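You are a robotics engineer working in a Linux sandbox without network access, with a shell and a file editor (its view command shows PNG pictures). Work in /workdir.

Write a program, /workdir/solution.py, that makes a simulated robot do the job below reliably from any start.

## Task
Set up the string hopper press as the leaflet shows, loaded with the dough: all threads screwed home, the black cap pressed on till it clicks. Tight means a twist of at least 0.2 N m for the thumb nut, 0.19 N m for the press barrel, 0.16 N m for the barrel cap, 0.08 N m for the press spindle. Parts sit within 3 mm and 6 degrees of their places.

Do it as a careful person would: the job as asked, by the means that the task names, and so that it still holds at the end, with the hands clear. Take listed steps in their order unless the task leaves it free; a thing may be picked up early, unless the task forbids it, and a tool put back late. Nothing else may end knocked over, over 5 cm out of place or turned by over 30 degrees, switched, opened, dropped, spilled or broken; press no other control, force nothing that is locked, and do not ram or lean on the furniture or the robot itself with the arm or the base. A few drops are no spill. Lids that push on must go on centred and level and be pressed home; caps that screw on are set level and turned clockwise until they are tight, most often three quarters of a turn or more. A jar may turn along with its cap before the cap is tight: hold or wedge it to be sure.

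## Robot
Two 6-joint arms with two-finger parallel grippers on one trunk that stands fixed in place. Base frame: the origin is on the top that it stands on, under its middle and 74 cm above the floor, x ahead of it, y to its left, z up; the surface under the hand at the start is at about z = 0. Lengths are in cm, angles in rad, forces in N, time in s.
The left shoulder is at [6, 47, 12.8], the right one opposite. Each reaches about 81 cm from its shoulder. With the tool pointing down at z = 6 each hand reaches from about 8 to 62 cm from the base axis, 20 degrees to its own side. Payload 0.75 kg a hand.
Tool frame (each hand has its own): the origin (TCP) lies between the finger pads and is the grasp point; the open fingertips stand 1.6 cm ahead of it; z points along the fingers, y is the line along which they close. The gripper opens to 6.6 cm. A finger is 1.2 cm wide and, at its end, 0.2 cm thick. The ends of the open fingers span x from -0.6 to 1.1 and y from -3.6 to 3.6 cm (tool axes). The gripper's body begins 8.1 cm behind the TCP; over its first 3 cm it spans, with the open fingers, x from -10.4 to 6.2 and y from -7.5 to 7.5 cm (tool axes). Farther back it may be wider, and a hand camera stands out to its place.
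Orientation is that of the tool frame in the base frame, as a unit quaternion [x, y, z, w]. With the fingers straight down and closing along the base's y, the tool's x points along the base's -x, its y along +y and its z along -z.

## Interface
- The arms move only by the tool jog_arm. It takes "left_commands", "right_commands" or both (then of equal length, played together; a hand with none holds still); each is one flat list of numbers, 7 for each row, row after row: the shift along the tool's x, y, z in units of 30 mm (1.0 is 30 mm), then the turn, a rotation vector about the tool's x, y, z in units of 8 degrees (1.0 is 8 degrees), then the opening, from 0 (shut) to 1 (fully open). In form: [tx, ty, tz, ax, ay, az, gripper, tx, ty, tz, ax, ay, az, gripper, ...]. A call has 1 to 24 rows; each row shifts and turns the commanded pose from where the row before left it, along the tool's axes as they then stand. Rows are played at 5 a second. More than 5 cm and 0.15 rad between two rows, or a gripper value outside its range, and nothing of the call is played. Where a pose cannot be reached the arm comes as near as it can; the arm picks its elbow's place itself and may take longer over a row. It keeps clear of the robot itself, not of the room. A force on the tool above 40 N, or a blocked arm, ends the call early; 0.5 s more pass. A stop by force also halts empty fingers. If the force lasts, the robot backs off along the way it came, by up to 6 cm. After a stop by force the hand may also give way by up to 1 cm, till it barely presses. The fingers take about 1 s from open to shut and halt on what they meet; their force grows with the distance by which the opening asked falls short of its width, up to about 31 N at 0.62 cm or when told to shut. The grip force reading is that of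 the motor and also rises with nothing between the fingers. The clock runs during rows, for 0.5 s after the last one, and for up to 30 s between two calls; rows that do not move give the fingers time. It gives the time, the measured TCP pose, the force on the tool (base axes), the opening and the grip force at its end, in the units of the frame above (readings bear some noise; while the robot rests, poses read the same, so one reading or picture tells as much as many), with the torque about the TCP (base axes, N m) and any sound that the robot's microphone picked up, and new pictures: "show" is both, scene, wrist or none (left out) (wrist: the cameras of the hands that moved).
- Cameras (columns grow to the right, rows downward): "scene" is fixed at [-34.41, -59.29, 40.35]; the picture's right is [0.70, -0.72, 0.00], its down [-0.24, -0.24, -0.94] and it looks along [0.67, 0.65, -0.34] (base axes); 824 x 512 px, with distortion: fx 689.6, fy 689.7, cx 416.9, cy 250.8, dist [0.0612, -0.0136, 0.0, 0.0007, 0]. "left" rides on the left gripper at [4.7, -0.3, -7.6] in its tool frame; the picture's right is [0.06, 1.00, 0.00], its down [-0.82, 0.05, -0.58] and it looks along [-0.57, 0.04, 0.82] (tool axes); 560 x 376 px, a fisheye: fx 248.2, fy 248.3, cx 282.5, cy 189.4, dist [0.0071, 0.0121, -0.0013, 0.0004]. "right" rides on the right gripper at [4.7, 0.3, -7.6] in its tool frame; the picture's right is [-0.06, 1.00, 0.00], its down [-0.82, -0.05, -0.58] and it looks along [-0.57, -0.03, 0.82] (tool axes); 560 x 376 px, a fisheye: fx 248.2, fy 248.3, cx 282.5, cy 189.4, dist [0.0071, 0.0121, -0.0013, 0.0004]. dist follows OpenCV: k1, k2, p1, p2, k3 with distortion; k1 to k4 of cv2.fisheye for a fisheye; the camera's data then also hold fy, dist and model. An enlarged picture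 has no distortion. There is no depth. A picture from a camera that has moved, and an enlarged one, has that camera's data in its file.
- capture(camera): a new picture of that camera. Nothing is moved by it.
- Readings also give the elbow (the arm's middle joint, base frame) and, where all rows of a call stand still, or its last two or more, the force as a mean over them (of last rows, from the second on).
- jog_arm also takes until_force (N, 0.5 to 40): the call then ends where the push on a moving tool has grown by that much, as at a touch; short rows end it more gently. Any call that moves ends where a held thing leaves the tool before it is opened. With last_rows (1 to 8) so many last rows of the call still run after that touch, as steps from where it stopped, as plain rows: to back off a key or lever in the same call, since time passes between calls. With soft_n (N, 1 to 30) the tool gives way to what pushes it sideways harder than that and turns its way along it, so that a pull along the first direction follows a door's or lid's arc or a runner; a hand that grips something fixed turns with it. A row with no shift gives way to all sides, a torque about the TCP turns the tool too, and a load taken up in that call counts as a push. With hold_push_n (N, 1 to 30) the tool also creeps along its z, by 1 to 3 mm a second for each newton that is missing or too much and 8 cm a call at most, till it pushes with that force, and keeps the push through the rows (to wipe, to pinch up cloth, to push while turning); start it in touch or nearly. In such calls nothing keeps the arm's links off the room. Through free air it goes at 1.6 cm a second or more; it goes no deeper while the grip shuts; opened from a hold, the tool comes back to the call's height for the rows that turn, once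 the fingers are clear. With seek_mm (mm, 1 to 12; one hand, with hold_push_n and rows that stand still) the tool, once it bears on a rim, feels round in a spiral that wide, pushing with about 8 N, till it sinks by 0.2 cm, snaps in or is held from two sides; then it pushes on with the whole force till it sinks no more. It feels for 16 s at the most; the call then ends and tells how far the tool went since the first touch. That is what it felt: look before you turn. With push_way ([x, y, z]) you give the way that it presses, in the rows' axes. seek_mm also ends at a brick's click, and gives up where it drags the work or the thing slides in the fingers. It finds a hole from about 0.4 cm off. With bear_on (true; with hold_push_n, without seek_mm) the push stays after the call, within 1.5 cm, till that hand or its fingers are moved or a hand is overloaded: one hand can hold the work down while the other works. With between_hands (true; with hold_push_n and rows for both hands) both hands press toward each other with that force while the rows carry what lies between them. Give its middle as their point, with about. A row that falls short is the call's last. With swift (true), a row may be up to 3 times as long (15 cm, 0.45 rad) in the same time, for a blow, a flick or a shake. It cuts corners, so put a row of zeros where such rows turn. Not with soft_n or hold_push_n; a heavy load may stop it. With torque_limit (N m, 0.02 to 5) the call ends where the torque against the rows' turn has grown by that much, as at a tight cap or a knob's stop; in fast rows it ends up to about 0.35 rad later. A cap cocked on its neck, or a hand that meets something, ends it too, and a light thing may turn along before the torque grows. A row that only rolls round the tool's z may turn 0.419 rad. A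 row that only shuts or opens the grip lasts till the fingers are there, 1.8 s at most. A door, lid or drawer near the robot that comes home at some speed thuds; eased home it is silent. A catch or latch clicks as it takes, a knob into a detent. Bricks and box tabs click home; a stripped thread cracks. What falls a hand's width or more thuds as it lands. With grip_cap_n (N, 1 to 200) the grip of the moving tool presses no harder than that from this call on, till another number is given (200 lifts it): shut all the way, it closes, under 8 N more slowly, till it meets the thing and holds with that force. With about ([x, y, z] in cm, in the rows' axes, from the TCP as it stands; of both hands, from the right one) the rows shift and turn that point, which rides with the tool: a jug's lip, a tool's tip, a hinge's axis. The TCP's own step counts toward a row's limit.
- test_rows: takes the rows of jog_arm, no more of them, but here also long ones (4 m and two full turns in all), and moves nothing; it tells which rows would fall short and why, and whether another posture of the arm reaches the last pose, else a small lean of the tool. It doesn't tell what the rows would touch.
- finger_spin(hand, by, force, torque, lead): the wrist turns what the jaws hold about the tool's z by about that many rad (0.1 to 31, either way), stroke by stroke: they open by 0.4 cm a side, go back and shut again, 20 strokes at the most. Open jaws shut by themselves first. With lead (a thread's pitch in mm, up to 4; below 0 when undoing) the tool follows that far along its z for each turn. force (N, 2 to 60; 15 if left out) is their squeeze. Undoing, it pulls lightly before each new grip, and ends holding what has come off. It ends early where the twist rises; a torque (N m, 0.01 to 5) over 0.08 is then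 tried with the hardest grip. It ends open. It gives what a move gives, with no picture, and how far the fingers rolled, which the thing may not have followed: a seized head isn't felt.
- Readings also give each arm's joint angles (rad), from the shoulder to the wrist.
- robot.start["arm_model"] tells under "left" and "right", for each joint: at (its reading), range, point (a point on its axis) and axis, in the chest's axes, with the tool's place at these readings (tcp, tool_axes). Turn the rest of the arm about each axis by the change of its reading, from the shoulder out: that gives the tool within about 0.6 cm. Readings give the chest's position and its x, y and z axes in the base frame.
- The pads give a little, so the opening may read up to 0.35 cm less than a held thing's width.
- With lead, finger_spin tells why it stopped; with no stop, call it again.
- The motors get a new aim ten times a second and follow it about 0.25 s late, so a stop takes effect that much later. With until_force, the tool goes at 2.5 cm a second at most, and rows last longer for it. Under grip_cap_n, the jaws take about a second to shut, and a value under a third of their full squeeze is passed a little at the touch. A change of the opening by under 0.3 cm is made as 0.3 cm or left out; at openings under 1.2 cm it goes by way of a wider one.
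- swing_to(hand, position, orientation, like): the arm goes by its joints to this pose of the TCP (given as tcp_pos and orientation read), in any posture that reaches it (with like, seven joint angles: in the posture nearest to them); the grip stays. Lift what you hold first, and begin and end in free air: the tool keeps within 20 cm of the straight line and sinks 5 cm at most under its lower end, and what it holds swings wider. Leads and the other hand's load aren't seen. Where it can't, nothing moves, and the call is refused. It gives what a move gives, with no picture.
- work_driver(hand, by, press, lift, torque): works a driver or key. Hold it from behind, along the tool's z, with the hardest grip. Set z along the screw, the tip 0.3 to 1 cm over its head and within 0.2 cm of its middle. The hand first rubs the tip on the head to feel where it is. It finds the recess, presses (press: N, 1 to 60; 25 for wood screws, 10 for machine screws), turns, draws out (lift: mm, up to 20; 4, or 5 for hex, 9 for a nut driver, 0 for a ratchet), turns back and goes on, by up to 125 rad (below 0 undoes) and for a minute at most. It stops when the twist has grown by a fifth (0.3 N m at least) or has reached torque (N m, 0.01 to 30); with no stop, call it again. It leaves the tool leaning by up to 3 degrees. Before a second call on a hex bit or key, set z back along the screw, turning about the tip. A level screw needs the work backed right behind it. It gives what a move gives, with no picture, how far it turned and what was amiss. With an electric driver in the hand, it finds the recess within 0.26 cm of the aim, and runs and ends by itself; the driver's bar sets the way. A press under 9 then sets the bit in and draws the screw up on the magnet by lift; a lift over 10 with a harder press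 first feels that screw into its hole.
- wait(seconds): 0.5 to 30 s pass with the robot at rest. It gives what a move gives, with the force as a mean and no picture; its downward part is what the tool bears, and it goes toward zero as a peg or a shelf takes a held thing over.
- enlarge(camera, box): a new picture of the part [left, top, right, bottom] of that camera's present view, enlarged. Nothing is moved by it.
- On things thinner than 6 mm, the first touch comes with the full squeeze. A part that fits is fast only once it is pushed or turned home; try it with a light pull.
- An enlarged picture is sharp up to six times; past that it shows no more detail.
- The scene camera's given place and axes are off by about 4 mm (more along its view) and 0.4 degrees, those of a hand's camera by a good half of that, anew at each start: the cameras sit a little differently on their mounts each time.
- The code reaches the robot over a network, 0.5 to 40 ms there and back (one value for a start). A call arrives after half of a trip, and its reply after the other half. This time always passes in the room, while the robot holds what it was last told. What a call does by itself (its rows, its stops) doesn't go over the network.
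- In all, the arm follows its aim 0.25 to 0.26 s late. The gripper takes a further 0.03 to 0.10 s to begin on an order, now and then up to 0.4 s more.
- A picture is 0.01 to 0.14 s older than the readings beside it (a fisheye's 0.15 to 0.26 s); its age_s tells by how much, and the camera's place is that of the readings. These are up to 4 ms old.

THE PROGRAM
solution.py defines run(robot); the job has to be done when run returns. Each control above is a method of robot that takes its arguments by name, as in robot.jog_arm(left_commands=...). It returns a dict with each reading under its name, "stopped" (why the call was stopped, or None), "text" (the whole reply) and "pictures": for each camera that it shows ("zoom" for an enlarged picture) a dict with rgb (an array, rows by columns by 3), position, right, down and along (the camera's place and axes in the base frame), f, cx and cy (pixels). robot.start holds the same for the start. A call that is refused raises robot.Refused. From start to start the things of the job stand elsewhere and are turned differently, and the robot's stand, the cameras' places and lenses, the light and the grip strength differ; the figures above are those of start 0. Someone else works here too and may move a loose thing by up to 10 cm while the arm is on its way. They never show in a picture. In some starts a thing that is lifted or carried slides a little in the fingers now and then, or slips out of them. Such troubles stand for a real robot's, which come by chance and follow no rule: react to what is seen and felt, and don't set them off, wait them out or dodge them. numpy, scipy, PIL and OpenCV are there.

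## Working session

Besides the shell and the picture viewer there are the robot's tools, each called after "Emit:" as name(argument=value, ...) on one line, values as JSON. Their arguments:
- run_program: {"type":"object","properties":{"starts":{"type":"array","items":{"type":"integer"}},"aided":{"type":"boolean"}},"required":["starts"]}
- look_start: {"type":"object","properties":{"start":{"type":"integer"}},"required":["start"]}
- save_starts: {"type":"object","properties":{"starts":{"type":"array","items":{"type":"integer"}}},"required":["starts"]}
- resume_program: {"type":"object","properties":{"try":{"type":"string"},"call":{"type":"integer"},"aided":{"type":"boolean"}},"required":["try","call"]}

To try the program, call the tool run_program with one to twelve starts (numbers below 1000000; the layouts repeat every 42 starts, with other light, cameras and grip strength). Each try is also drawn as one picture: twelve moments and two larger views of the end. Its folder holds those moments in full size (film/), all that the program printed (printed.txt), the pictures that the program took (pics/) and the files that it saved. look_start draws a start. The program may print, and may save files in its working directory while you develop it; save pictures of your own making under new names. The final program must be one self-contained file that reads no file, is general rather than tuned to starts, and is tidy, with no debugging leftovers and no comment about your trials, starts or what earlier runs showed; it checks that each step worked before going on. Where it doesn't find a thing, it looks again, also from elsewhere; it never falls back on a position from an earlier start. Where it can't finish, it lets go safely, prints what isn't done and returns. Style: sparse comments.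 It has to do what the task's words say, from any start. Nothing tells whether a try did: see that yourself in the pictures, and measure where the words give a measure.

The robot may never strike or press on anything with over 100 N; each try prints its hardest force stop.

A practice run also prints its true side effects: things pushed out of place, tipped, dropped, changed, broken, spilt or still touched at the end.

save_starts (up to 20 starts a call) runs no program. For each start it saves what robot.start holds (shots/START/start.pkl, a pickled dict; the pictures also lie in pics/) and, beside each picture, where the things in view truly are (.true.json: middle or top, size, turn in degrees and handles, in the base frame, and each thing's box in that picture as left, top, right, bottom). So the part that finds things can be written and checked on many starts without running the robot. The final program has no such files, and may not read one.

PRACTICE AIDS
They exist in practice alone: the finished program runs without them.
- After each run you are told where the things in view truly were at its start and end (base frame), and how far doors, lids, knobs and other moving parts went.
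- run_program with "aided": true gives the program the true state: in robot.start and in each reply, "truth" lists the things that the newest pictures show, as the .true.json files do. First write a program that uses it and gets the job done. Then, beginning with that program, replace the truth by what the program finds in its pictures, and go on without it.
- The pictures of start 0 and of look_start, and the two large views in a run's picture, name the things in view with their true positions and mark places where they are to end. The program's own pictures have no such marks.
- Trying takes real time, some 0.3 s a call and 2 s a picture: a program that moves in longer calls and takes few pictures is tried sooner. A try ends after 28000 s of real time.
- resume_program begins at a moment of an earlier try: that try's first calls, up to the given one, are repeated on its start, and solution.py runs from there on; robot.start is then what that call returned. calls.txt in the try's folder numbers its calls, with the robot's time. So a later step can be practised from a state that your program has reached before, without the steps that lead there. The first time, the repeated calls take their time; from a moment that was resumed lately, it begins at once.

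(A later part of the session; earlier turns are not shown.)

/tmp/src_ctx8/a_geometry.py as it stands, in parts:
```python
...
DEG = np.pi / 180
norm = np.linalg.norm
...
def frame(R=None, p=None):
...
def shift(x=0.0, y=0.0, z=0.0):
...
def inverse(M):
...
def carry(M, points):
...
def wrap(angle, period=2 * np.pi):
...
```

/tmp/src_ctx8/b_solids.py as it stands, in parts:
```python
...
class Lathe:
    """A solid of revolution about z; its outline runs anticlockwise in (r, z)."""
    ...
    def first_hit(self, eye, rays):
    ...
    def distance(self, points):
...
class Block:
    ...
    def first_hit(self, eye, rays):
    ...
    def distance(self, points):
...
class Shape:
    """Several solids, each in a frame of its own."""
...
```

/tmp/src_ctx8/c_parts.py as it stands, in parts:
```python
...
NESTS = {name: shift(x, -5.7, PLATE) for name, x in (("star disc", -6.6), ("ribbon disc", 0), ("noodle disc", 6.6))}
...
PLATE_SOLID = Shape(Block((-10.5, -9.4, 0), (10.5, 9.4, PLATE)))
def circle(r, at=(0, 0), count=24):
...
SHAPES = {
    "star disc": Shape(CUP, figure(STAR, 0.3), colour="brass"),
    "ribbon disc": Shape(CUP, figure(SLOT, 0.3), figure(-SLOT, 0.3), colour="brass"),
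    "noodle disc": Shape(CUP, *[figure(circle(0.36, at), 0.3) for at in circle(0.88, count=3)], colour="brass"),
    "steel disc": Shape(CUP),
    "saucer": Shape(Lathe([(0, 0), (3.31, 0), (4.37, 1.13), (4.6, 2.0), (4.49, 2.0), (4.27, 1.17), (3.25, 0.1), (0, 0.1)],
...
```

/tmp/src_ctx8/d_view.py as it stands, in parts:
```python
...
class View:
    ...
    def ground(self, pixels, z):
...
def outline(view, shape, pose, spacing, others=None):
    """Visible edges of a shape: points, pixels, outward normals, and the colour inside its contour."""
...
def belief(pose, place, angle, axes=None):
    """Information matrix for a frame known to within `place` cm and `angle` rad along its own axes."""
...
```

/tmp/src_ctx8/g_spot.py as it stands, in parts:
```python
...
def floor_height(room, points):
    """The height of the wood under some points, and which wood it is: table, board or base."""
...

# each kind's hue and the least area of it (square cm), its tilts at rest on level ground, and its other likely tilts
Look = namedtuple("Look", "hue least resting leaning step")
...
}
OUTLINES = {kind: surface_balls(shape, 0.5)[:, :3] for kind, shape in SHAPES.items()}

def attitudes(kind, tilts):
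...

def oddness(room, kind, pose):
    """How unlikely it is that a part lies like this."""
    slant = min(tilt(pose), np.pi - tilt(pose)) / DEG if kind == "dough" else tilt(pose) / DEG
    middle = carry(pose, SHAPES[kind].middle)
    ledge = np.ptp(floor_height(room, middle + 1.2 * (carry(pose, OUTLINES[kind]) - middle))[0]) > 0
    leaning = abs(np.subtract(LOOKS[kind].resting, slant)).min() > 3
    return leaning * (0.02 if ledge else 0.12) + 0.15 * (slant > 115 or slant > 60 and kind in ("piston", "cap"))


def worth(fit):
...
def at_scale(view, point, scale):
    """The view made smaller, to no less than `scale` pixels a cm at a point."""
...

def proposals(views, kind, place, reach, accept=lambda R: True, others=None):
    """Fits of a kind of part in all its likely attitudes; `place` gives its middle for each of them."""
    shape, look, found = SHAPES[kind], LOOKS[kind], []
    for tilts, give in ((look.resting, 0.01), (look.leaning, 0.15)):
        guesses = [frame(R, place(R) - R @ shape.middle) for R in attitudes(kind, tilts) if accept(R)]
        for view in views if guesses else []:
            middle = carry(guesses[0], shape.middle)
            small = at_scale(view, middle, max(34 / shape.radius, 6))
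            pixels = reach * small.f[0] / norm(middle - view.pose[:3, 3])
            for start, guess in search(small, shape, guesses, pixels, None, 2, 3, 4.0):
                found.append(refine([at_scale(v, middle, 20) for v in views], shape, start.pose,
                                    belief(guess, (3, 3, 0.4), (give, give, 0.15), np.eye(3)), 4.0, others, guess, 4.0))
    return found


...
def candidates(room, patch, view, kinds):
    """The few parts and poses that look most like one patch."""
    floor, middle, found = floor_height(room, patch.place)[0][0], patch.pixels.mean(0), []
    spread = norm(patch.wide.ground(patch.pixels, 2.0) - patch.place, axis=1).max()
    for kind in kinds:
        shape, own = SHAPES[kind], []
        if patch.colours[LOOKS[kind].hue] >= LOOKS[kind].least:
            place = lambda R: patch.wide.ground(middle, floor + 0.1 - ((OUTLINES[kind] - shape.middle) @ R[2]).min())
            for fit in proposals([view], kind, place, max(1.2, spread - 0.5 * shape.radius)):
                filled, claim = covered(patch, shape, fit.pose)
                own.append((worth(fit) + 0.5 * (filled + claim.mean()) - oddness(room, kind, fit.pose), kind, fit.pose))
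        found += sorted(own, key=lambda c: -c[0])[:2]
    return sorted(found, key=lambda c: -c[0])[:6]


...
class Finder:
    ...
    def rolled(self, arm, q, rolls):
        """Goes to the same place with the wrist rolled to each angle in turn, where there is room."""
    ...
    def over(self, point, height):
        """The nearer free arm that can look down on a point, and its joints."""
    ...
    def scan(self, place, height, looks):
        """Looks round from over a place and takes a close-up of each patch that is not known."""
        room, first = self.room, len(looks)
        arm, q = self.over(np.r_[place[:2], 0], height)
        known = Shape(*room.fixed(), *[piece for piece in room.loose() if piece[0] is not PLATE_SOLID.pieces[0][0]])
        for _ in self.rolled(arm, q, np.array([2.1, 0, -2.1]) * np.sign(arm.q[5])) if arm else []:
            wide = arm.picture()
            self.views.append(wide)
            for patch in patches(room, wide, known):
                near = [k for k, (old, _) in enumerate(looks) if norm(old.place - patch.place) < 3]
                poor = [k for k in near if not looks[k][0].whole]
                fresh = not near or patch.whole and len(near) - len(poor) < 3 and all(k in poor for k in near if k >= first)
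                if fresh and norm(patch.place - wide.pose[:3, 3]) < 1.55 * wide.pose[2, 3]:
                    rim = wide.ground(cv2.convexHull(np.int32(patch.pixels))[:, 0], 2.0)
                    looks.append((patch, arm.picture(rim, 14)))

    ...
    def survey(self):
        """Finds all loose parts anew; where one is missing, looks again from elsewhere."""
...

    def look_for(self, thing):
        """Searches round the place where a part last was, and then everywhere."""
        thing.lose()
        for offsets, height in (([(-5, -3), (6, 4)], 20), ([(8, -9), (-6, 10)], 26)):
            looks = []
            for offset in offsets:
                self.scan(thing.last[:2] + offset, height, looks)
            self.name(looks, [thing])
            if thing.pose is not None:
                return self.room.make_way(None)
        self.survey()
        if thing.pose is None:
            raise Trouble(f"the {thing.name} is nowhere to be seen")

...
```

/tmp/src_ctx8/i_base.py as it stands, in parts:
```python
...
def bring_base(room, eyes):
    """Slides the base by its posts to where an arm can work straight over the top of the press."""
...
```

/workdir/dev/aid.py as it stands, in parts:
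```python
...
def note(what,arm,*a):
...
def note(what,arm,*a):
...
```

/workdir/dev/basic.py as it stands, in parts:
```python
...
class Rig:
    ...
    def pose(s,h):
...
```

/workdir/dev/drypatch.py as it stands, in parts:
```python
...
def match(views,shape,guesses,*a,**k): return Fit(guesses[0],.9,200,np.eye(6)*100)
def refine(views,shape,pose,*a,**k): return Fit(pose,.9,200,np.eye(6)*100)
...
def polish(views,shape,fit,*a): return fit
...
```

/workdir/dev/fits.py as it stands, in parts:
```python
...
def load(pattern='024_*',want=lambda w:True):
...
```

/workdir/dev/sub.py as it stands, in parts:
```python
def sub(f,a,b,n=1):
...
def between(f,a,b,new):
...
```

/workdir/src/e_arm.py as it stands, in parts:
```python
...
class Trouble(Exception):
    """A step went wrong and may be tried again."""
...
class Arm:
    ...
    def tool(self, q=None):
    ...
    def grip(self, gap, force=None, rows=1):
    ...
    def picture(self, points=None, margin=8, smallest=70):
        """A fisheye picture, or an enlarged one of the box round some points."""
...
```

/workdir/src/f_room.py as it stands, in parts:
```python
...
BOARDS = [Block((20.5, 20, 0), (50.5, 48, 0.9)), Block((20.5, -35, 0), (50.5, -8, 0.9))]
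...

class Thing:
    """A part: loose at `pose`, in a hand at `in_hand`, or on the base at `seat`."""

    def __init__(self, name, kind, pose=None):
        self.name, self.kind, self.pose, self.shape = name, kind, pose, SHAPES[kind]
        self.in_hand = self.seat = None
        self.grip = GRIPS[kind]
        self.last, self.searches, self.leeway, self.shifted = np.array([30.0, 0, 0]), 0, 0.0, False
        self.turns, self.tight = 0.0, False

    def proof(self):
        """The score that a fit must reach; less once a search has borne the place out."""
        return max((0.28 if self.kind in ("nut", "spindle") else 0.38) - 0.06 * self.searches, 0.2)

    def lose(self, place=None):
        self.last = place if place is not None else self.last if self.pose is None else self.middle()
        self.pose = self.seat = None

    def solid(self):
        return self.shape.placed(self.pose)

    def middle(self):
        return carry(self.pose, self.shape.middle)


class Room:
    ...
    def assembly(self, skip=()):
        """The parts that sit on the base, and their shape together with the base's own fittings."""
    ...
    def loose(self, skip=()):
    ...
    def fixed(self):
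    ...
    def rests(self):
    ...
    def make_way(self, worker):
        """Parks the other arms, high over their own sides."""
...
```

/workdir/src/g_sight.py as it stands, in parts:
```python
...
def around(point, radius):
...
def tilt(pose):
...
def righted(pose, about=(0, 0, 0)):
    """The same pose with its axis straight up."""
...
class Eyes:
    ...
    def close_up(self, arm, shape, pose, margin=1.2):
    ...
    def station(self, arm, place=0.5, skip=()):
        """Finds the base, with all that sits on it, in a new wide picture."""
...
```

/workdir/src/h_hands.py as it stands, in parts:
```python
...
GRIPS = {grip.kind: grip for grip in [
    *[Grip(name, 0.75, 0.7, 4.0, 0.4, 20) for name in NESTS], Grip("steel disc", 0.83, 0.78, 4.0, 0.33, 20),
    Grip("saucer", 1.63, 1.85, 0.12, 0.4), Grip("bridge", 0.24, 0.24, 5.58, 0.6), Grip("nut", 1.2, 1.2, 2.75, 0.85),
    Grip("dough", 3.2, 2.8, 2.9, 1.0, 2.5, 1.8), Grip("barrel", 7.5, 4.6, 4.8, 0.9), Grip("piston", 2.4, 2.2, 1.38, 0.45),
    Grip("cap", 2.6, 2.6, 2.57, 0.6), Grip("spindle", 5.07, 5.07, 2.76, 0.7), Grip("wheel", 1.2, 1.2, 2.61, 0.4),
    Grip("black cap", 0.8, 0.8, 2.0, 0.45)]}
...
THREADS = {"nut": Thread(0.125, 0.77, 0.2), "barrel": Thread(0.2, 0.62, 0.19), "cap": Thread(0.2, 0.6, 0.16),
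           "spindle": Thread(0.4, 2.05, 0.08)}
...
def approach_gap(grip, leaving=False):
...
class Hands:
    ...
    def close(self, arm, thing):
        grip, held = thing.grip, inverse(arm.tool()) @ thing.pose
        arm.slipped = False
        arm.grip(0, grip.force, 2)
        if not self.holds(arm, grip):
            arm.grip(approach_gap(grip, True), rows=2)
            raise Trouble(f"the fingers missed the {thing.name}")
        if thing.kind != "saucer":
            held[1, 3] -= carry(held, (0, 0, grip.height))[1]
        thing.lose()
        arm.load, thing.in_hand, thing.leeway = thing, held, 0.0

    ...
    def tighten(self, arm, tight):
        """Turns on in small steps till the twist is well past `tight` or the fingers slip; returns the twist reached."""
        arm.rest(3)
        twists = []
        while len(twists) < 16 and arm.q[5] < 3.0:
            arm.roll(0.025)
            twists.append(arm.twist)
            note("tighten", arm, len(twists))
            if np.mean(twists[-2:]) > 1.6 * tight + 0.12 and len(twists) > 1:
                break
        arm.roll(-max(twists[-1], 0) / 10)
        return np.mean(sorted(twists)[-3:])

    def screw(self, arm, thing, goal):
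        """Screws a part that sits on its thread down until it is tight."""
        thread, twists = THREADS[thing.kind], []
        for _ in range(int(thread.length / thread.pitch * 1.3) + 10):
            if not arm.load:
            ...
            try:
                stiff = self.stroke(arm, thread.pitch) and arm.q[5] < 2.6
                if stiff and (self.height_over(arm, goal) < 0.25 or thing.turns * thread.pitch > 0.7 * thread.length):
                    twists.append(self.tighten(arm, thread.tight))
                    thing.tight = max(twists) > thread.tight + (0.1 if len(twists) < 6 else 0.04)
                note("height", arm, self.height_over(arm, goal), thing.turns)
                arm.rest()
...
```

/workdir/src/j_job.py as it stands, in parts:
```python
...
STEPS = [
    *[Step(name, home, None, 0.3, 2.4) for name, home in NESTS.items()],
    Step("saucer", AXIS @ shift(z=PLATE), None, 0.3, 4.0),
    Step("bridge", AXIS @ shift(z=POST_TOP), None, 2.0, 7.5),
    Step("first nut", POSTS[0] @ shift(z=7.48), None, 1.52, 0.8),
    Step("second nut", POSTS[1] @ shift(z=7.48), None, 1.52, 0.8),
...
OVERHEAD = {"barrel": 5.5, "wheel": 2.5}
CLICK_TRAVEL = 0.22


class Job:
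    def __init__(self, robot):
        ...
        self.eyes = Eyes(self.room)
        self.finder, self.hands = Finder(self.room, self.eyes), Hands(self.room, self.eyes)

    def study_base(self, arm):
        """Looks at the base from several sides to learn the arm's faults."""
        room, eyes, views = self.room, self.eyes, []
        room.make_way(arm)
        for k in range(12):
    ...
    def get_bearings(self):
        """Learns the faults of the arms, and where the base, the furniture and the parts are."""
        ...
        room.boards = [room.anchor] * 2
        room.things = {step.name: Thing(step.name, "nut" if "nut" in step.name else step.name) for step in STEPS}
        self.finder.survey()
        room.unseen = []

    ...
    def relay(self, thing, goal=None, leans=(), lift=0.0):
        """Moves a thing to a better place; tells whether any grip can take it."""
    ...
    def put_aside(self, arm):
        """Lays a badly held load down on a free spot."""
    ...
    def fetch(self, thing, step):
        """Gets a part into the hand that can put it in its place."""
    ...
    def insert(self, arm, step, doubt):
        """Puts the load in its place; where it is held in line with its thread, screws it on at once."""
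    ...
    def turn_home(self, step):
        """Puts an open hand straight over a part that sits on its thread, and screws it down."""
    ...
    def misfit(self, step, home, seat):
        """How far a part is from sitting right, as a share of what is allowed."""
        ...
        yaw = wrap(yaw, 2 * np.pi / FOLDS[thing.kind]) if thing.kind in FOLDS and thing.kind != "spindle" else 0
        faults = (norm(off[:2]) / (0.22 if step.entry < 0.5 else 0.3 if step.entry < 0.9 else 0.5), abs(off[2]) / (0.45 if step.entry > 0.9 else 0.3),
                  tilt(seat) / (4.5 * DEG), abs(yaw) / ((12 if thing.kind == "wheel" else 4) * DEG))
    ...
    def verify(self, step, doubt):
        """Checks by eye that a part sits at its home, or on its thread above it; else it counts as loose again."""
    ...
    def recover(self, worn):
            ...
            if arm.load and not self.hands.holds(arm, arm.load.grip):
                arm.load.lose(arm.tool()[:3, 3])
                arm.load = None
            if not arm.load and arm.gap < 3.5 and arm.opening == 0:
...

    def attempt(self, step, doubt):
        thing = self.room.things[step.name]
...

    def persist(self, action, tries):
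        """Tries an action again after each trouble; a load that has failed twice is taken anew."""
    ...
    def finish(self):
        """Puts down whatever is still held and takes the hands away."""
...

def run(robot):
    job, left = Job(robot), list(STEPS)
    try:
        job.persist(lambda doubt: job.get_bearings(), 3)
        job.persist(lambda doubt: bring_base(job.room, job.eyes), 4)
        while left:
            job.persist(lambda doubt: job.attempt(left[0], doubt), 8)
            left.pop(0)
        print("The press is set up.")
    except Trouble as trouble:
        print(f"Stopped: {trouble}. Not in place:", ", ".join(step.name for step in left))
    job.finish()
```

```bash
cd /workdir && cp -r src /tmp/src_028 && python - <<'EOF'
import sys;sys.path.insert(0,'dev')
from sub import *
# ---- things
between('f_room.py','class Thing:','    def lose(self','''class Thing:
    """A part: loose at `pose`, in a hand at `in_hand`, or on the base at `seat`."""

    def __init__(self, name, kind):
        self.name, self.kind, self.shape, self.grip = name, kind, SHAPES[kind], GRIPS[kind]
        self.pose = self.in_hand = self.seat = self.leads = None
        self.handled = self.fallen = self.shifted = self.tight = self.done = False
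        self.searches = self.misses = self.leeway = self.turns = 0
        self.last = np.array([30.0, 0, 0])

    def proof(self, sure=False):
        """The score that a fit must reach; less once a search has borne the place out."""
        faint = self.kind in ("nut", "spindle")
        return (0.33 if faint else 0.5) if sure else max((0.28 if faint else 0.38) - 0.06 * self.searches, 0.2)

''')
# ---- looks
between('g_spot.py',"# each kind's hue",'OUTLINES =','''# each kind's hue and the least area of it (square cm), its tilts at rest on level ground, its other likely tilts,
# those that it has only after a fall, and the step between the attitudes that are tried
Look = namedtuple("Look", "hue least resting leaning fallen step")
LOOKS = {
    **{name: Look("brass", 0.5, [0, 90, 180], [14, 28], [45, 65, 90, 135, 160, 180], 18) for name in NESTS},
    "steel disc": Look("plain", 2, [0, 90, 180], [12, 24, 36], [50, 70, 90, 135, 160], 15),
    "saucer": Look("plain", 8, [0, 180], [8, 16], [26, 38], 10),
    "bridge": Look("brass", 8, [0], [0], [12, 26], 6),
    "nut": Look("brass", 0.3, [0, 90, 180], [15, 32, 50, 70, 110, 160], [], 18),
    "dough": Look("plain", 2, [0, 90], [15, 45, 60, 75], [30], 15),
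    "barrel": Look("brass", 8, [0, 93.6, 180], [12, 72, 84, 104], [26, 42, 58, 120], 12),
    "piston": Look("brass", 0.3, [0, 90, 129], [14, 28, 42], [65, 110, 155, 180], 15),
    "cap": Look("brass", 0.8, [0, 90, 134, 180], [12, 24], [42, 65, 110, 157], 15),
    "spindle": Look("brass", 0.8, [80.5], [60, 70, 92, 104], [0, 15, 30, 45, 120], 9),
    "wheel": Look("red", 4, [0, 180], [14], [30, 50, 70, 150, 166], 15),
    "black cap": Look("plain", 0.5, [0, 90, 180], [18, 35, 55, 72, 110], [], 20),
}
BORE = Lathe([(0, 0), (2.4, 0), (2.4, 8.5), (0, 8.5)])
''')
sub('g_spot.py','''def proposals(views, kind, place, reach, accept=lambda R: True, others=None):''','''def proposals(room, views, kind, place, reach, accept=lambda R: True, others=None):''')
sub('g_spot.py','''    for tilts, give in ((look.resting, 0.01), (look.leaning, 0.15)):
        guesses = [frame(R, place(R) - R @ shape.middle) for R in attitudes(kind, tilts) if accept(R)]
''','''    handled = any(thing.handled and thing.kind == kind and thing.seat is None for thing in room.things.values())
    for tilts, give in (([t for t in look.resting if t not in look.fallen], 0.01), (look.leaning + handled * look.fallen, 0.15)):
        guesses = [frame(R, place(R) - R @ shape.middle) for R in attitudes(kind, tilts) if accept(R)]
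''')
sub('g_spot.py','for fit in proposals([view], kind,','for fit in proposals(room, [view], kind,')
sub('g_spot.py','''            place = lambda R: patch.wide.ground(middle, floor + 0.1 - ((OUTLINES[kind] - shape.middle) @ R[2]).min())''','''            place = lambda R: patch.wide.ground(middle, floor + 0.1 + stature(kind, R))''')
sub('g_spot.py','''def oddness(room''','''def stature(kind, R):
    """How high a part's middle is over what it lies on."""
    return -((OUTLINES[kind] - SHAPES[kind].middle) @ R[2]).min()


def oddness(room''')
sub('g_spot.py','''slant > 60 and kind in ("piston", "cap"))''','''slant > 60 and kind in ("piston", "cap", "steel disc", *NESTS))''')
sub('g_spot.py','''        known = Shape(*room.fixed(), *[piece for piece in room.loose() if piece[0] is not PLATE_SOLID.pieces[0][0]])
''','''        barrel = room.things["barrel"].pose
        known = Shape(*room.fixed(), *[piece for piece in room.loose() if piece[0] is not PLATE_SOLID.pieces[0][0]],
                      *[(BORE, barrel)] * (barrel is not None))
''')
between('g_spot.py','    def look_for(self, thing):',None,'''    def rummage(self, thing, centre):
        """Seeks a part by its edges alone, on and between the known things round a place; returns its likeliest poses."""
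        room, kind, views, fits = self.room, thing.kind, [], []
        centre, near = np.r_[centre[:2], 2], norm(centre[:2] - room.base[:2, 3]) < 14
        arm, q = self.over(centre, max(15, room.assembly()[1].high[2] + 3) if near else 15)
        for _ in self.rolled(arm, q, np.array([2.1, 0, -2.1]) * np.sign(arm.q[5])) if arm else []:
            if near and not views:
                self.eyes.station(arm)
            view = arm.picture(around(centre, 13))
            width = int(0.17 * view.f[0] / norm(centre - view.pose[:3, 3]) + 0.5)
            for pixel in outline(view, Shape(*room.loose()), np.eye(4), 2.0)[1]:
                cv2.circle(view.free, pixel.round().astype(int), width, 0, -1)
            views.append(view)
        solids, known, eye = room.solids(), Shape(*room.loose()), centre + 300 * Z
        rays = np.mgrid[-12:12.1, -12:12.1, :1].reshape(3, -1).T - eye[2] * Z
        tops = eye + rays * np.minimum(Shape(*zip(BOARDS, room.boards), *room.rests(), *known.pieces).first_hit(eye, rays), 1)[:, None]
        cells = np.unique(np.round((tops - centre) / (5, 5, 2.5)), axis=0, return_inverse=True)[1].ravel()
        for k in range(cells.max() + 1):
            top = tops[cells == k].mean(0)
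            if norm((top - centre)[:2]) < 13:
                fits += proposals(room, views, kind, lambda R: top + stature(kind, R) * Z, 3.0)
        poses, found = [], []
        for fit in sorted(fits, key=worth, reverse=True)[:60]:
            fit = refine(views, thing.shape, fit.pose, belief(fit.pose, 0.5, 0.1), 3.0, known, spacing=4.0)
            points = carry(fit.pose, OUTLINES[kind])
            if -0.45 < min(solids.distance(points).min(), points[:, 2].min()) < 0.7:
                found.append(fit)
        for fit in sorted(found, key=worth, reverse=True):
            if all(norm(carry(fit.pose - pose, thing.shape.middle)) > 1.5 for pose in poses) and len(poses) < 3:
                note("rummage " + thing.name, arm, fit, fit.pose, views[0], thing.shape, known, views)
                poses += [fit.pose] * (fit.score > 0.25)
        return poses

    def leads(self, thing, last):
        """Tries one way after another to find a part; yields whenever it has a pose, telling whether that is a mere guess."""
        for offsets, height, centre in (([(-5, -3), (6, 4)], 20, last), ([(8, -9), (-6, 10)], 26, None), ([], 0, self.room.base[:3, 3])):
            looks = []
            for offset in offsets:
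                self.scan(last[:2] + offset, height, looks)
            self.name(looks, [thing]) if offsets else self.survey()
            yield False
            for thing.pose in self.rummage(thing, centre) if centre is not None and thing.handled else []:
                yield True

    def study(self, thing, sure=False):
        """Measures from two sides how a part lies; tells whether it is there."""
        if thing.pose is None:
            return False
        room, shape, middle, axis = self.room, thing.shape, thing.middle(), thing.pose[:3, 2]
        arm, q = self.over(middle, 4 + 1.3 * shape.radius)
        rolls = [q[5], wrap(q[5] + np.pi) * 0.93] if arm else []
        views = [self.eyes.close_up(arm, shape, thing.pose, 1.5) for _ in self.rolled(arm, q, rolls)]
        if views:
            small, others = [at_scale(view, middle, 20) for view in views], self.eyes.cover([thing])
            value = lambda fit: worth(fit) - oddness(room, thing.kind, fit.pose)
            fits = proposals(room, views, thing.kind, lambda R: middle, 1.2, lambda R: abs(R[:, 2] @ axis) > 0.6, others)
            fits = sorted(fits, key=value)[-2:] + [match(small, shape, [thing.pose], 0.5, 0.1, others)]
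            fit = max((polish(small, shape, fit, fit.pose, 0.5, (0.15, 0.15, 1.0), others) for fit in fits), key=value)
            if tilt(fit.pose) < 4 * DEG:
                fit.pose = righted(fit.pose, shape.middle)
            note("study " + thing.name, arm, fit, thing.pose, small[0], shape, others, views)
            if fit.score < thing.proof(sure):
                thing.pose, thing.searches = None, thing.searches + (not sure)
                return False
            thing.pose = fit.pose
        room.make_way(None)
        return True

    def locate(self, thing):
        """Makes sure of how a part lies, searching for it where it has gone."""
        thing.last = thing.last if thing.pose is None else thing.middle()
        if thing.misses < 2 and self.study(thing):
            return
        thing.pose, thing.misses = None, 0
        thing.leads = thing.leads or self.leads(thing, thing.last)
        if not any(self.study(thing, guessed) for guessed in thing.leads):
            thing.leads = None
            raise Trouble(f"the {thing.name} is nowhere to be seen")
''')
# ---- hands
sub('h_hands.py','''            arm.grip(approach_gap(grip, True), rows=2)
            raise Trouble''','''            thing.misses += 1
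            arm.grip(approach_gap(grip, True), rows=2)
            raise Trouble''')
sub('h_hands.py','''        arm.load, thing.in_hand, thing.leeway = thing, held, 0.0''','''        arm.load, thing.in_hand, thing.handled = thing, held, True
        thing.leeway, thing.misses, thing.leads = 0, 0, None''')
sub('h_hands.py','while len(twists) < 16 and','while len(twists) < 26 and')
sub('h_hands.py','and arm.q[5] < 2.6','and arm.q[5] < 2.35')
sub('h_hands.py','(0.1 if len(twists) < 6 else 0.04)','(0.1 if len(twists) < 4 else 0.04)')
# ---- job
sub('j_job.py','''        self.finder, self.hands = Finder(self.room, self.eyes), Hands(self.room, self.eyes)
''','''        self.finder, self.hands = Finder(self.room, self.eyes), Hands(self.room, self.eyes)
        self.room.things = {step.name: Thing(step.name, "nut" if "nut" in step.name else step.name) for step in STEPS}

    def left(self):
        return [step for step in STEPS if not self.room.things[step.name].done]
''')
sub('j_job.py','''        room.things = {step.name: Thing(step.name, "nut" if "nut" in step.name else step.name) for step in STEPS}
        self.finder.survey()''','''        self.finder.survey()''')
sub('j_job.py','0.22 if step.entry','0.2 if step.entry')
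sub('j_job.py','''                arm.load.lose(arm.tool()[:3, 3])
                arm.load = None''','''                arm.load.lose(carry(arm.tool() @ arm.load.in_hand, arm.load.shape.middle))
                arm.load.fallen, arm.load = True, None''')
between('j_job.py','    def attempt(self, step, doubt):','    def persist','''    def after_fall(self, step):
        """Sees whether a fallen part has dropped into its place, else gets it off the base, and doubts the parts there."""
        room, thing, thread = self.room, self.room.things[step.name], THREADS.get(self.room.things[step.name].kind)
        home = self.home(step) @ shift(z=thread.length if thread else 0)
        near = lambda pose, reach: norm((thing.last - pose[:3, 3])[:2]) < reach
        if thing.pose is None and near(room.base @ home, 6):
            thing.pose = room.base @ home
            self.finder.study(thing, True)
        if near(room.base, 20):
            if thing.pose is None or thing.misses:
                self.finder.locate(thing)
            seat = inverse(room.base) @ thing.pose
            if self.misfit(step, home, seat) < 2.5 and thing.kind != "black cap":
                thing.seat = seat
            elif floor_height(room, thing.middle())[1][0] == 2 and not self.relay(thing):
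                thing.leeway = min(thing.leeway + 0.3, 0.6)
                raise Trouble(f"the {thing.name} lies out of reach on the base")
            for name, cover in UNCOVERED.items():
                room.things[name].done &= cover is not None and room.things[cover].seat is not None
        thing.fallen = False

    def advance(self, doubt):
        """Does the first step that is not done."""
        things = self.room.things
        fallen = [step for step in STEPS if things[step.name].fallen]
        for arm in self.arms:
            if arm.load and (fallen or arm.load.name != self.left()[0].name):
                self.put_aside(arm)
        for step in fallen:
            self.after_fall(step)
        step = self.left()[0]
        thing = things[step.name]
        if thing.seat is None:
            holder = next((arm for arm in self.arms if arm.load), None)
            self.insert(holder or self.fetch(thing, step), step, doubt)
        if thing.kind in THREADS and not thing.tight:
            self.verify(step, doubt)
            self.turn_home(step)
        self.verify(step, doubt)
        thing.done = True

''')
sub('j_job.py','''CLICK_TRAVEL = 0.22
''','''UNCOVERED = {**dict.fromkeys(NESTS), "saucer": "bridge", "steel disc": "dough", "dough": "barrel"}
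CLICK_TRAVEL = 0.22
''')
between('j_job.py','def run(robot):',None,'''def run(robot):
    job = Job(robot)
    try:
        job.persist(lambda doubt: job.get_bearings(), 3)
        job.persist(lambda doubt: bring_base(job.room, job.eyes), 4)
        for _ in range(3 * len(STEPS)):
            if job.left():
                job.persist(job.advance, 10)
    except Trouble as trouble:
        print(f"Stopped: {trouble}.")
    job.finish()
    print("Not in place: " + ", ".join(step.name for step in job.left()) if job.left() else "The press is set up.")
''')
EOF
grep -n "Thing(" -r src dev/*.py | head; cat src/i_base.py | sed -n 1,146p
```

```text
src/j_job.py:36:        self.room.things = {step.name: Thing(step.name, "nut" if "nut" in step.name else step.name) for step in STEPS}
dev/aid.py:67:    for n,d in S['things'].items(): t=room.things[n]=Thing(n,d['kind']);t.__dict__.update(d)
dev/aid_old.py:15:        room.things[n]=Thing(n,k,frame(R,t['centre']-R@SHAPES[k].middle));room.things[n].truth=t
dev/mech.py:44:    for n,(k,p,s,h,u) in S['things'].items(): t=room.things[n]=Thing(n,k,p);t.seat,t.in_hand,t.truth=s,h,u


# ---------------------------------------------------------------- bringing the base within reach

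DRAG_SPREAD = 12.0
RIM = np.concatenate(np.linspace(square(1), np.roll(square(1), -1, 0), 10, endpoint=False)) * (10.5, 9.4)


def planar(pose):
    return np.array([[*pose[:2, 3], np.arctan2(pose[1, 0], pose[0, 0])]])


def spots(states, points):
    """Where points of the base lie for each state (x, y, yaw)."""
    c, s = np.cos(states[..., 2:]), np.sin(states[..., 2:])
    x, y = np.transpose(points)[:2]
    return np.stack([states[..., :1] + c * x - s * y, states[..., 1:2] + s * x + c * y], -1)


def dragged(states, posts, steps):
    """How the base slides and turns when a post is moved by a step; also the line of the pull."""
    lever = spots(states, [post[:2, 3] for post in POSTS])[np.arange(len(states)), posts] - states[:, :2]
    lever = lever[:, ::-1] * (-1, 1)
    swerve = (lever * steps).sum(1, keepdims=True) / (DRAG_SPREAD ** 2 + (lever ** 2).sum(1, keepdims=True))
    return states + np.c_[steps - swerve * lever, swerve], steps - swerve * lever


def awkwardness(room, states):
    """How hard it is for the arms to work at the press."""
    points = spots(states, [M[:2, 3] for M in [AXIS] + POSTS])
    left, right = (norm(points - arm.shoulder[:2], axis=-1) for arm in room.arms)
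    over = lambda reach, most: np.maximum(reach - most, 0)
    return (2 * over(np.minimum(left[:, 0], right[:, 0]), 47.0) + 0.25 * over(right[:, 0], 48)
            + 0.25 * over(left[:, 1:], 54).sum(1) + over(np.minimum(left, right), 54).sum(1))


def floor_plan(room, things):
    """A function that gives the distance from points on the table to the nearest obstacle."""
    cells = np.ones((400, 400), np.uint8)
    cell = lambda points: np.round((np.asarray(points)[..., :2] + (20, 50)) * 4).astype(np.int32)
    outlines = [circle(5.6), carry(room.anchor, [(54, -16, 0), (54, 29, 0), (70, 29, 0), (70, -16, 0)])]
    outlines += [carry(M, Shape(board).corners) for board, M in zip(BOARDS, room.boards)]
    outlines += [carry(thing.pose, surface_balls(thing.shape)[:, :3]) for thing in things]
    for points in outlines:
        cv2.fillConvexPoly(cells, cv2.convexHull(cell(points)), 0)
    distance = cv2.distanceTransform(cells, cv2.DIST_L2, 5) / 4
    return lambda points: distance[tuple(np.clip(cell(points), 0, 399).T[::-1])].T


def plan_pulls(room, banned):
    """Pulls (post, step) that slide the base to a good place; the first is unlike the banned ones."""
    space = floor_plan(room, [thing for thing in room.things.values() if thing.seat is None and thing.pose is not None])
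    states = planar(room.base)
    tight = min(space(spots(states, RIM)).min() - 0.25, 0.9)
    posts, ways = np.repeat([0, 1], 24), np.tile(circle(1.5), (2, 1))
    plans, spent = [[]], np.zeros(1)
    best = awkwardness(room, states)[0], []
    for _ in range(6):
        parent, action = np.divmod(np.arange(len(states) * 48), 48)
        now, cost, grown = states[parent], spent[parent] + 0.6, []
        for length in range(1, 9):
            now = dragged(now, posts[action], ways[action])[0]
            gap = space(spots(now, RIM)).min(1)
            cost = cost + 0.02 + 0.02 * length * np.maximum(2.0 - gap, 0) ** 2
            for post, step in banned if plans == [[]] else []:
                gap[(posts[action] == post) & (norm(ways[action] * length - step, axis=1) < 2.5)] = -1
            now, cost, parent, action = (a[gap > tight] for a in (now, cost, parent, action))
            grown.append((now, cost, parent, action, np.full(len(now), length)))
        now, cost, parent, action, length = (np.concatenate(column) for column in zip(*grown))
        if not len(now):
            break
        total = cost + awkwardness(room, now)
        order = np.argsort(total)
        order = order[np.sort(np.unique(np.round(now[order] / (1.5, 1.5, 0.15)), axis=0, return_index=True)[1])][:120]
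        plans = [plans[parent[k]] + [(posts[action[k]], ways[action[k]] * length[k])] for k in order]
        states, spent = now[order], cost[order]
        if total[order[0]] < best[0]:
            best = total[order[0]], plans[0]
    return best[1]


def hold_on_post(room, post, step):
    """An arm and its pose for a pull, with the fingers closing along the line of the pull; also that line."""
    line = unit(np.r_[dragged(planar(room.base), [post], step[None])[1][0], 0])
    step, solids, options = np.r_[step, 0], room.solids(), []
    grip = POSTS[post] @ shift(z=4.6)
    for arm in room.arms:
        for sign in (-1, 1):
            for lean in range(-45, 46, 15):
                axes = turn(line * lean * DEG) @ np.array([cross(sign * line, -Z), sign * line, -Z]).T
                pose = frame(axes, carry(room.base @ grip, (0, 0, 0))) @ shift(-PAD_MIDDLE, 0, -0.6)
                q, reached = arm.solve([pose, moved(pose, 6 * Z), moved(pose, 1.2 * step), moved(pose, step + 6 * Z)])
                if reached.all() and np.ptp(q, axis=0).max() < 1.5:
                    space = min(room.clearance(arm, q[:2], hand_balls(3.6), solids).min() + 0.5,
                                room.clearance(arm, q[2:], hand_balls(3.6), room.solids(["base"])).min())
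                    if space > 0.7:
                        options.append((strain(q).max() + abs(lean) / 30 + norm((q[1] - arm.q) * LEVERS) / 60, arm, pose))
    return (*min(options, key=lambda option: option[0])[1:], line) if options else None


def pull_post(room, eyes, post, step, arm, pose, line):
    relative, step = inverse(room.base) @ pose, np.r_[step, 0]
    room.make_way(arm)
    arm.grip(WIDEST)
    room.travel(arm, arm.solve(moved(pose, 6 * Z))[0])
    arm.rest()
    eyes.station(arm)
    pose = room.base @ relative
    arm.opening = 3.6 / WIDEST
    arm.line(moved(pose, 5.5 * Z))
    arm.line(pose, 1.0)
    arm.settle(pose, (0, 0, 1), 0.15, 0.4, 0.04, 5)
    arm.grip(0, 200, 2)
    eyes.base_lost = True
    start = arm.tool()[:3, 3]
    for _ in range(3):
        left = step - (arm.tool()[:3, 3] - start) * (1, 1, 0)
        if left @ unit(step) < 0.4 or arm.gap < 1.0:
            break
        arm.line(moved(pose, step + 1.5 * line + (left if _ else 0)), 0.8)
        note("pull", arm, moved(pose, step))
    arm.rest(2)
    done, state = (arm.tool()[:3, 3] - start)[None, :2], planar(room.base)
    arm.grip(3.6, rows=2)
    arm.line(moved(arm.tool(), 6 * Z), 1.2)
    for _ in range(8):
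        state = dragged(state, [post], done / 8)[0]
    room.set_base(shift(*state[0, :2]) @ spin(state[0, 2]))
    arm.grip(WIDEST)
    room.travel(arm, vantage(room, arm, carry(room.base, (0, 0, 3)), (2.5, 0, 14)))
    arm.rest()
    eyes.station(arm, 1.5)


def bring_base(room, eyes):
    """Slides the base by its posts to where an arm can work straight over the top of the press."""
    for _ in range(8):
        room.make_way(None)
        banned, hold = [], None
        while not hold:
            pulls = plan_pulls(room, banned)
            if not pulls or len(banned) > 30:
                return
            hold = hold_on_post(room, *pulls[0])
            banned.append(pulls[0])
        pull_post(room, eyes, *pulls[0], *hold)
```

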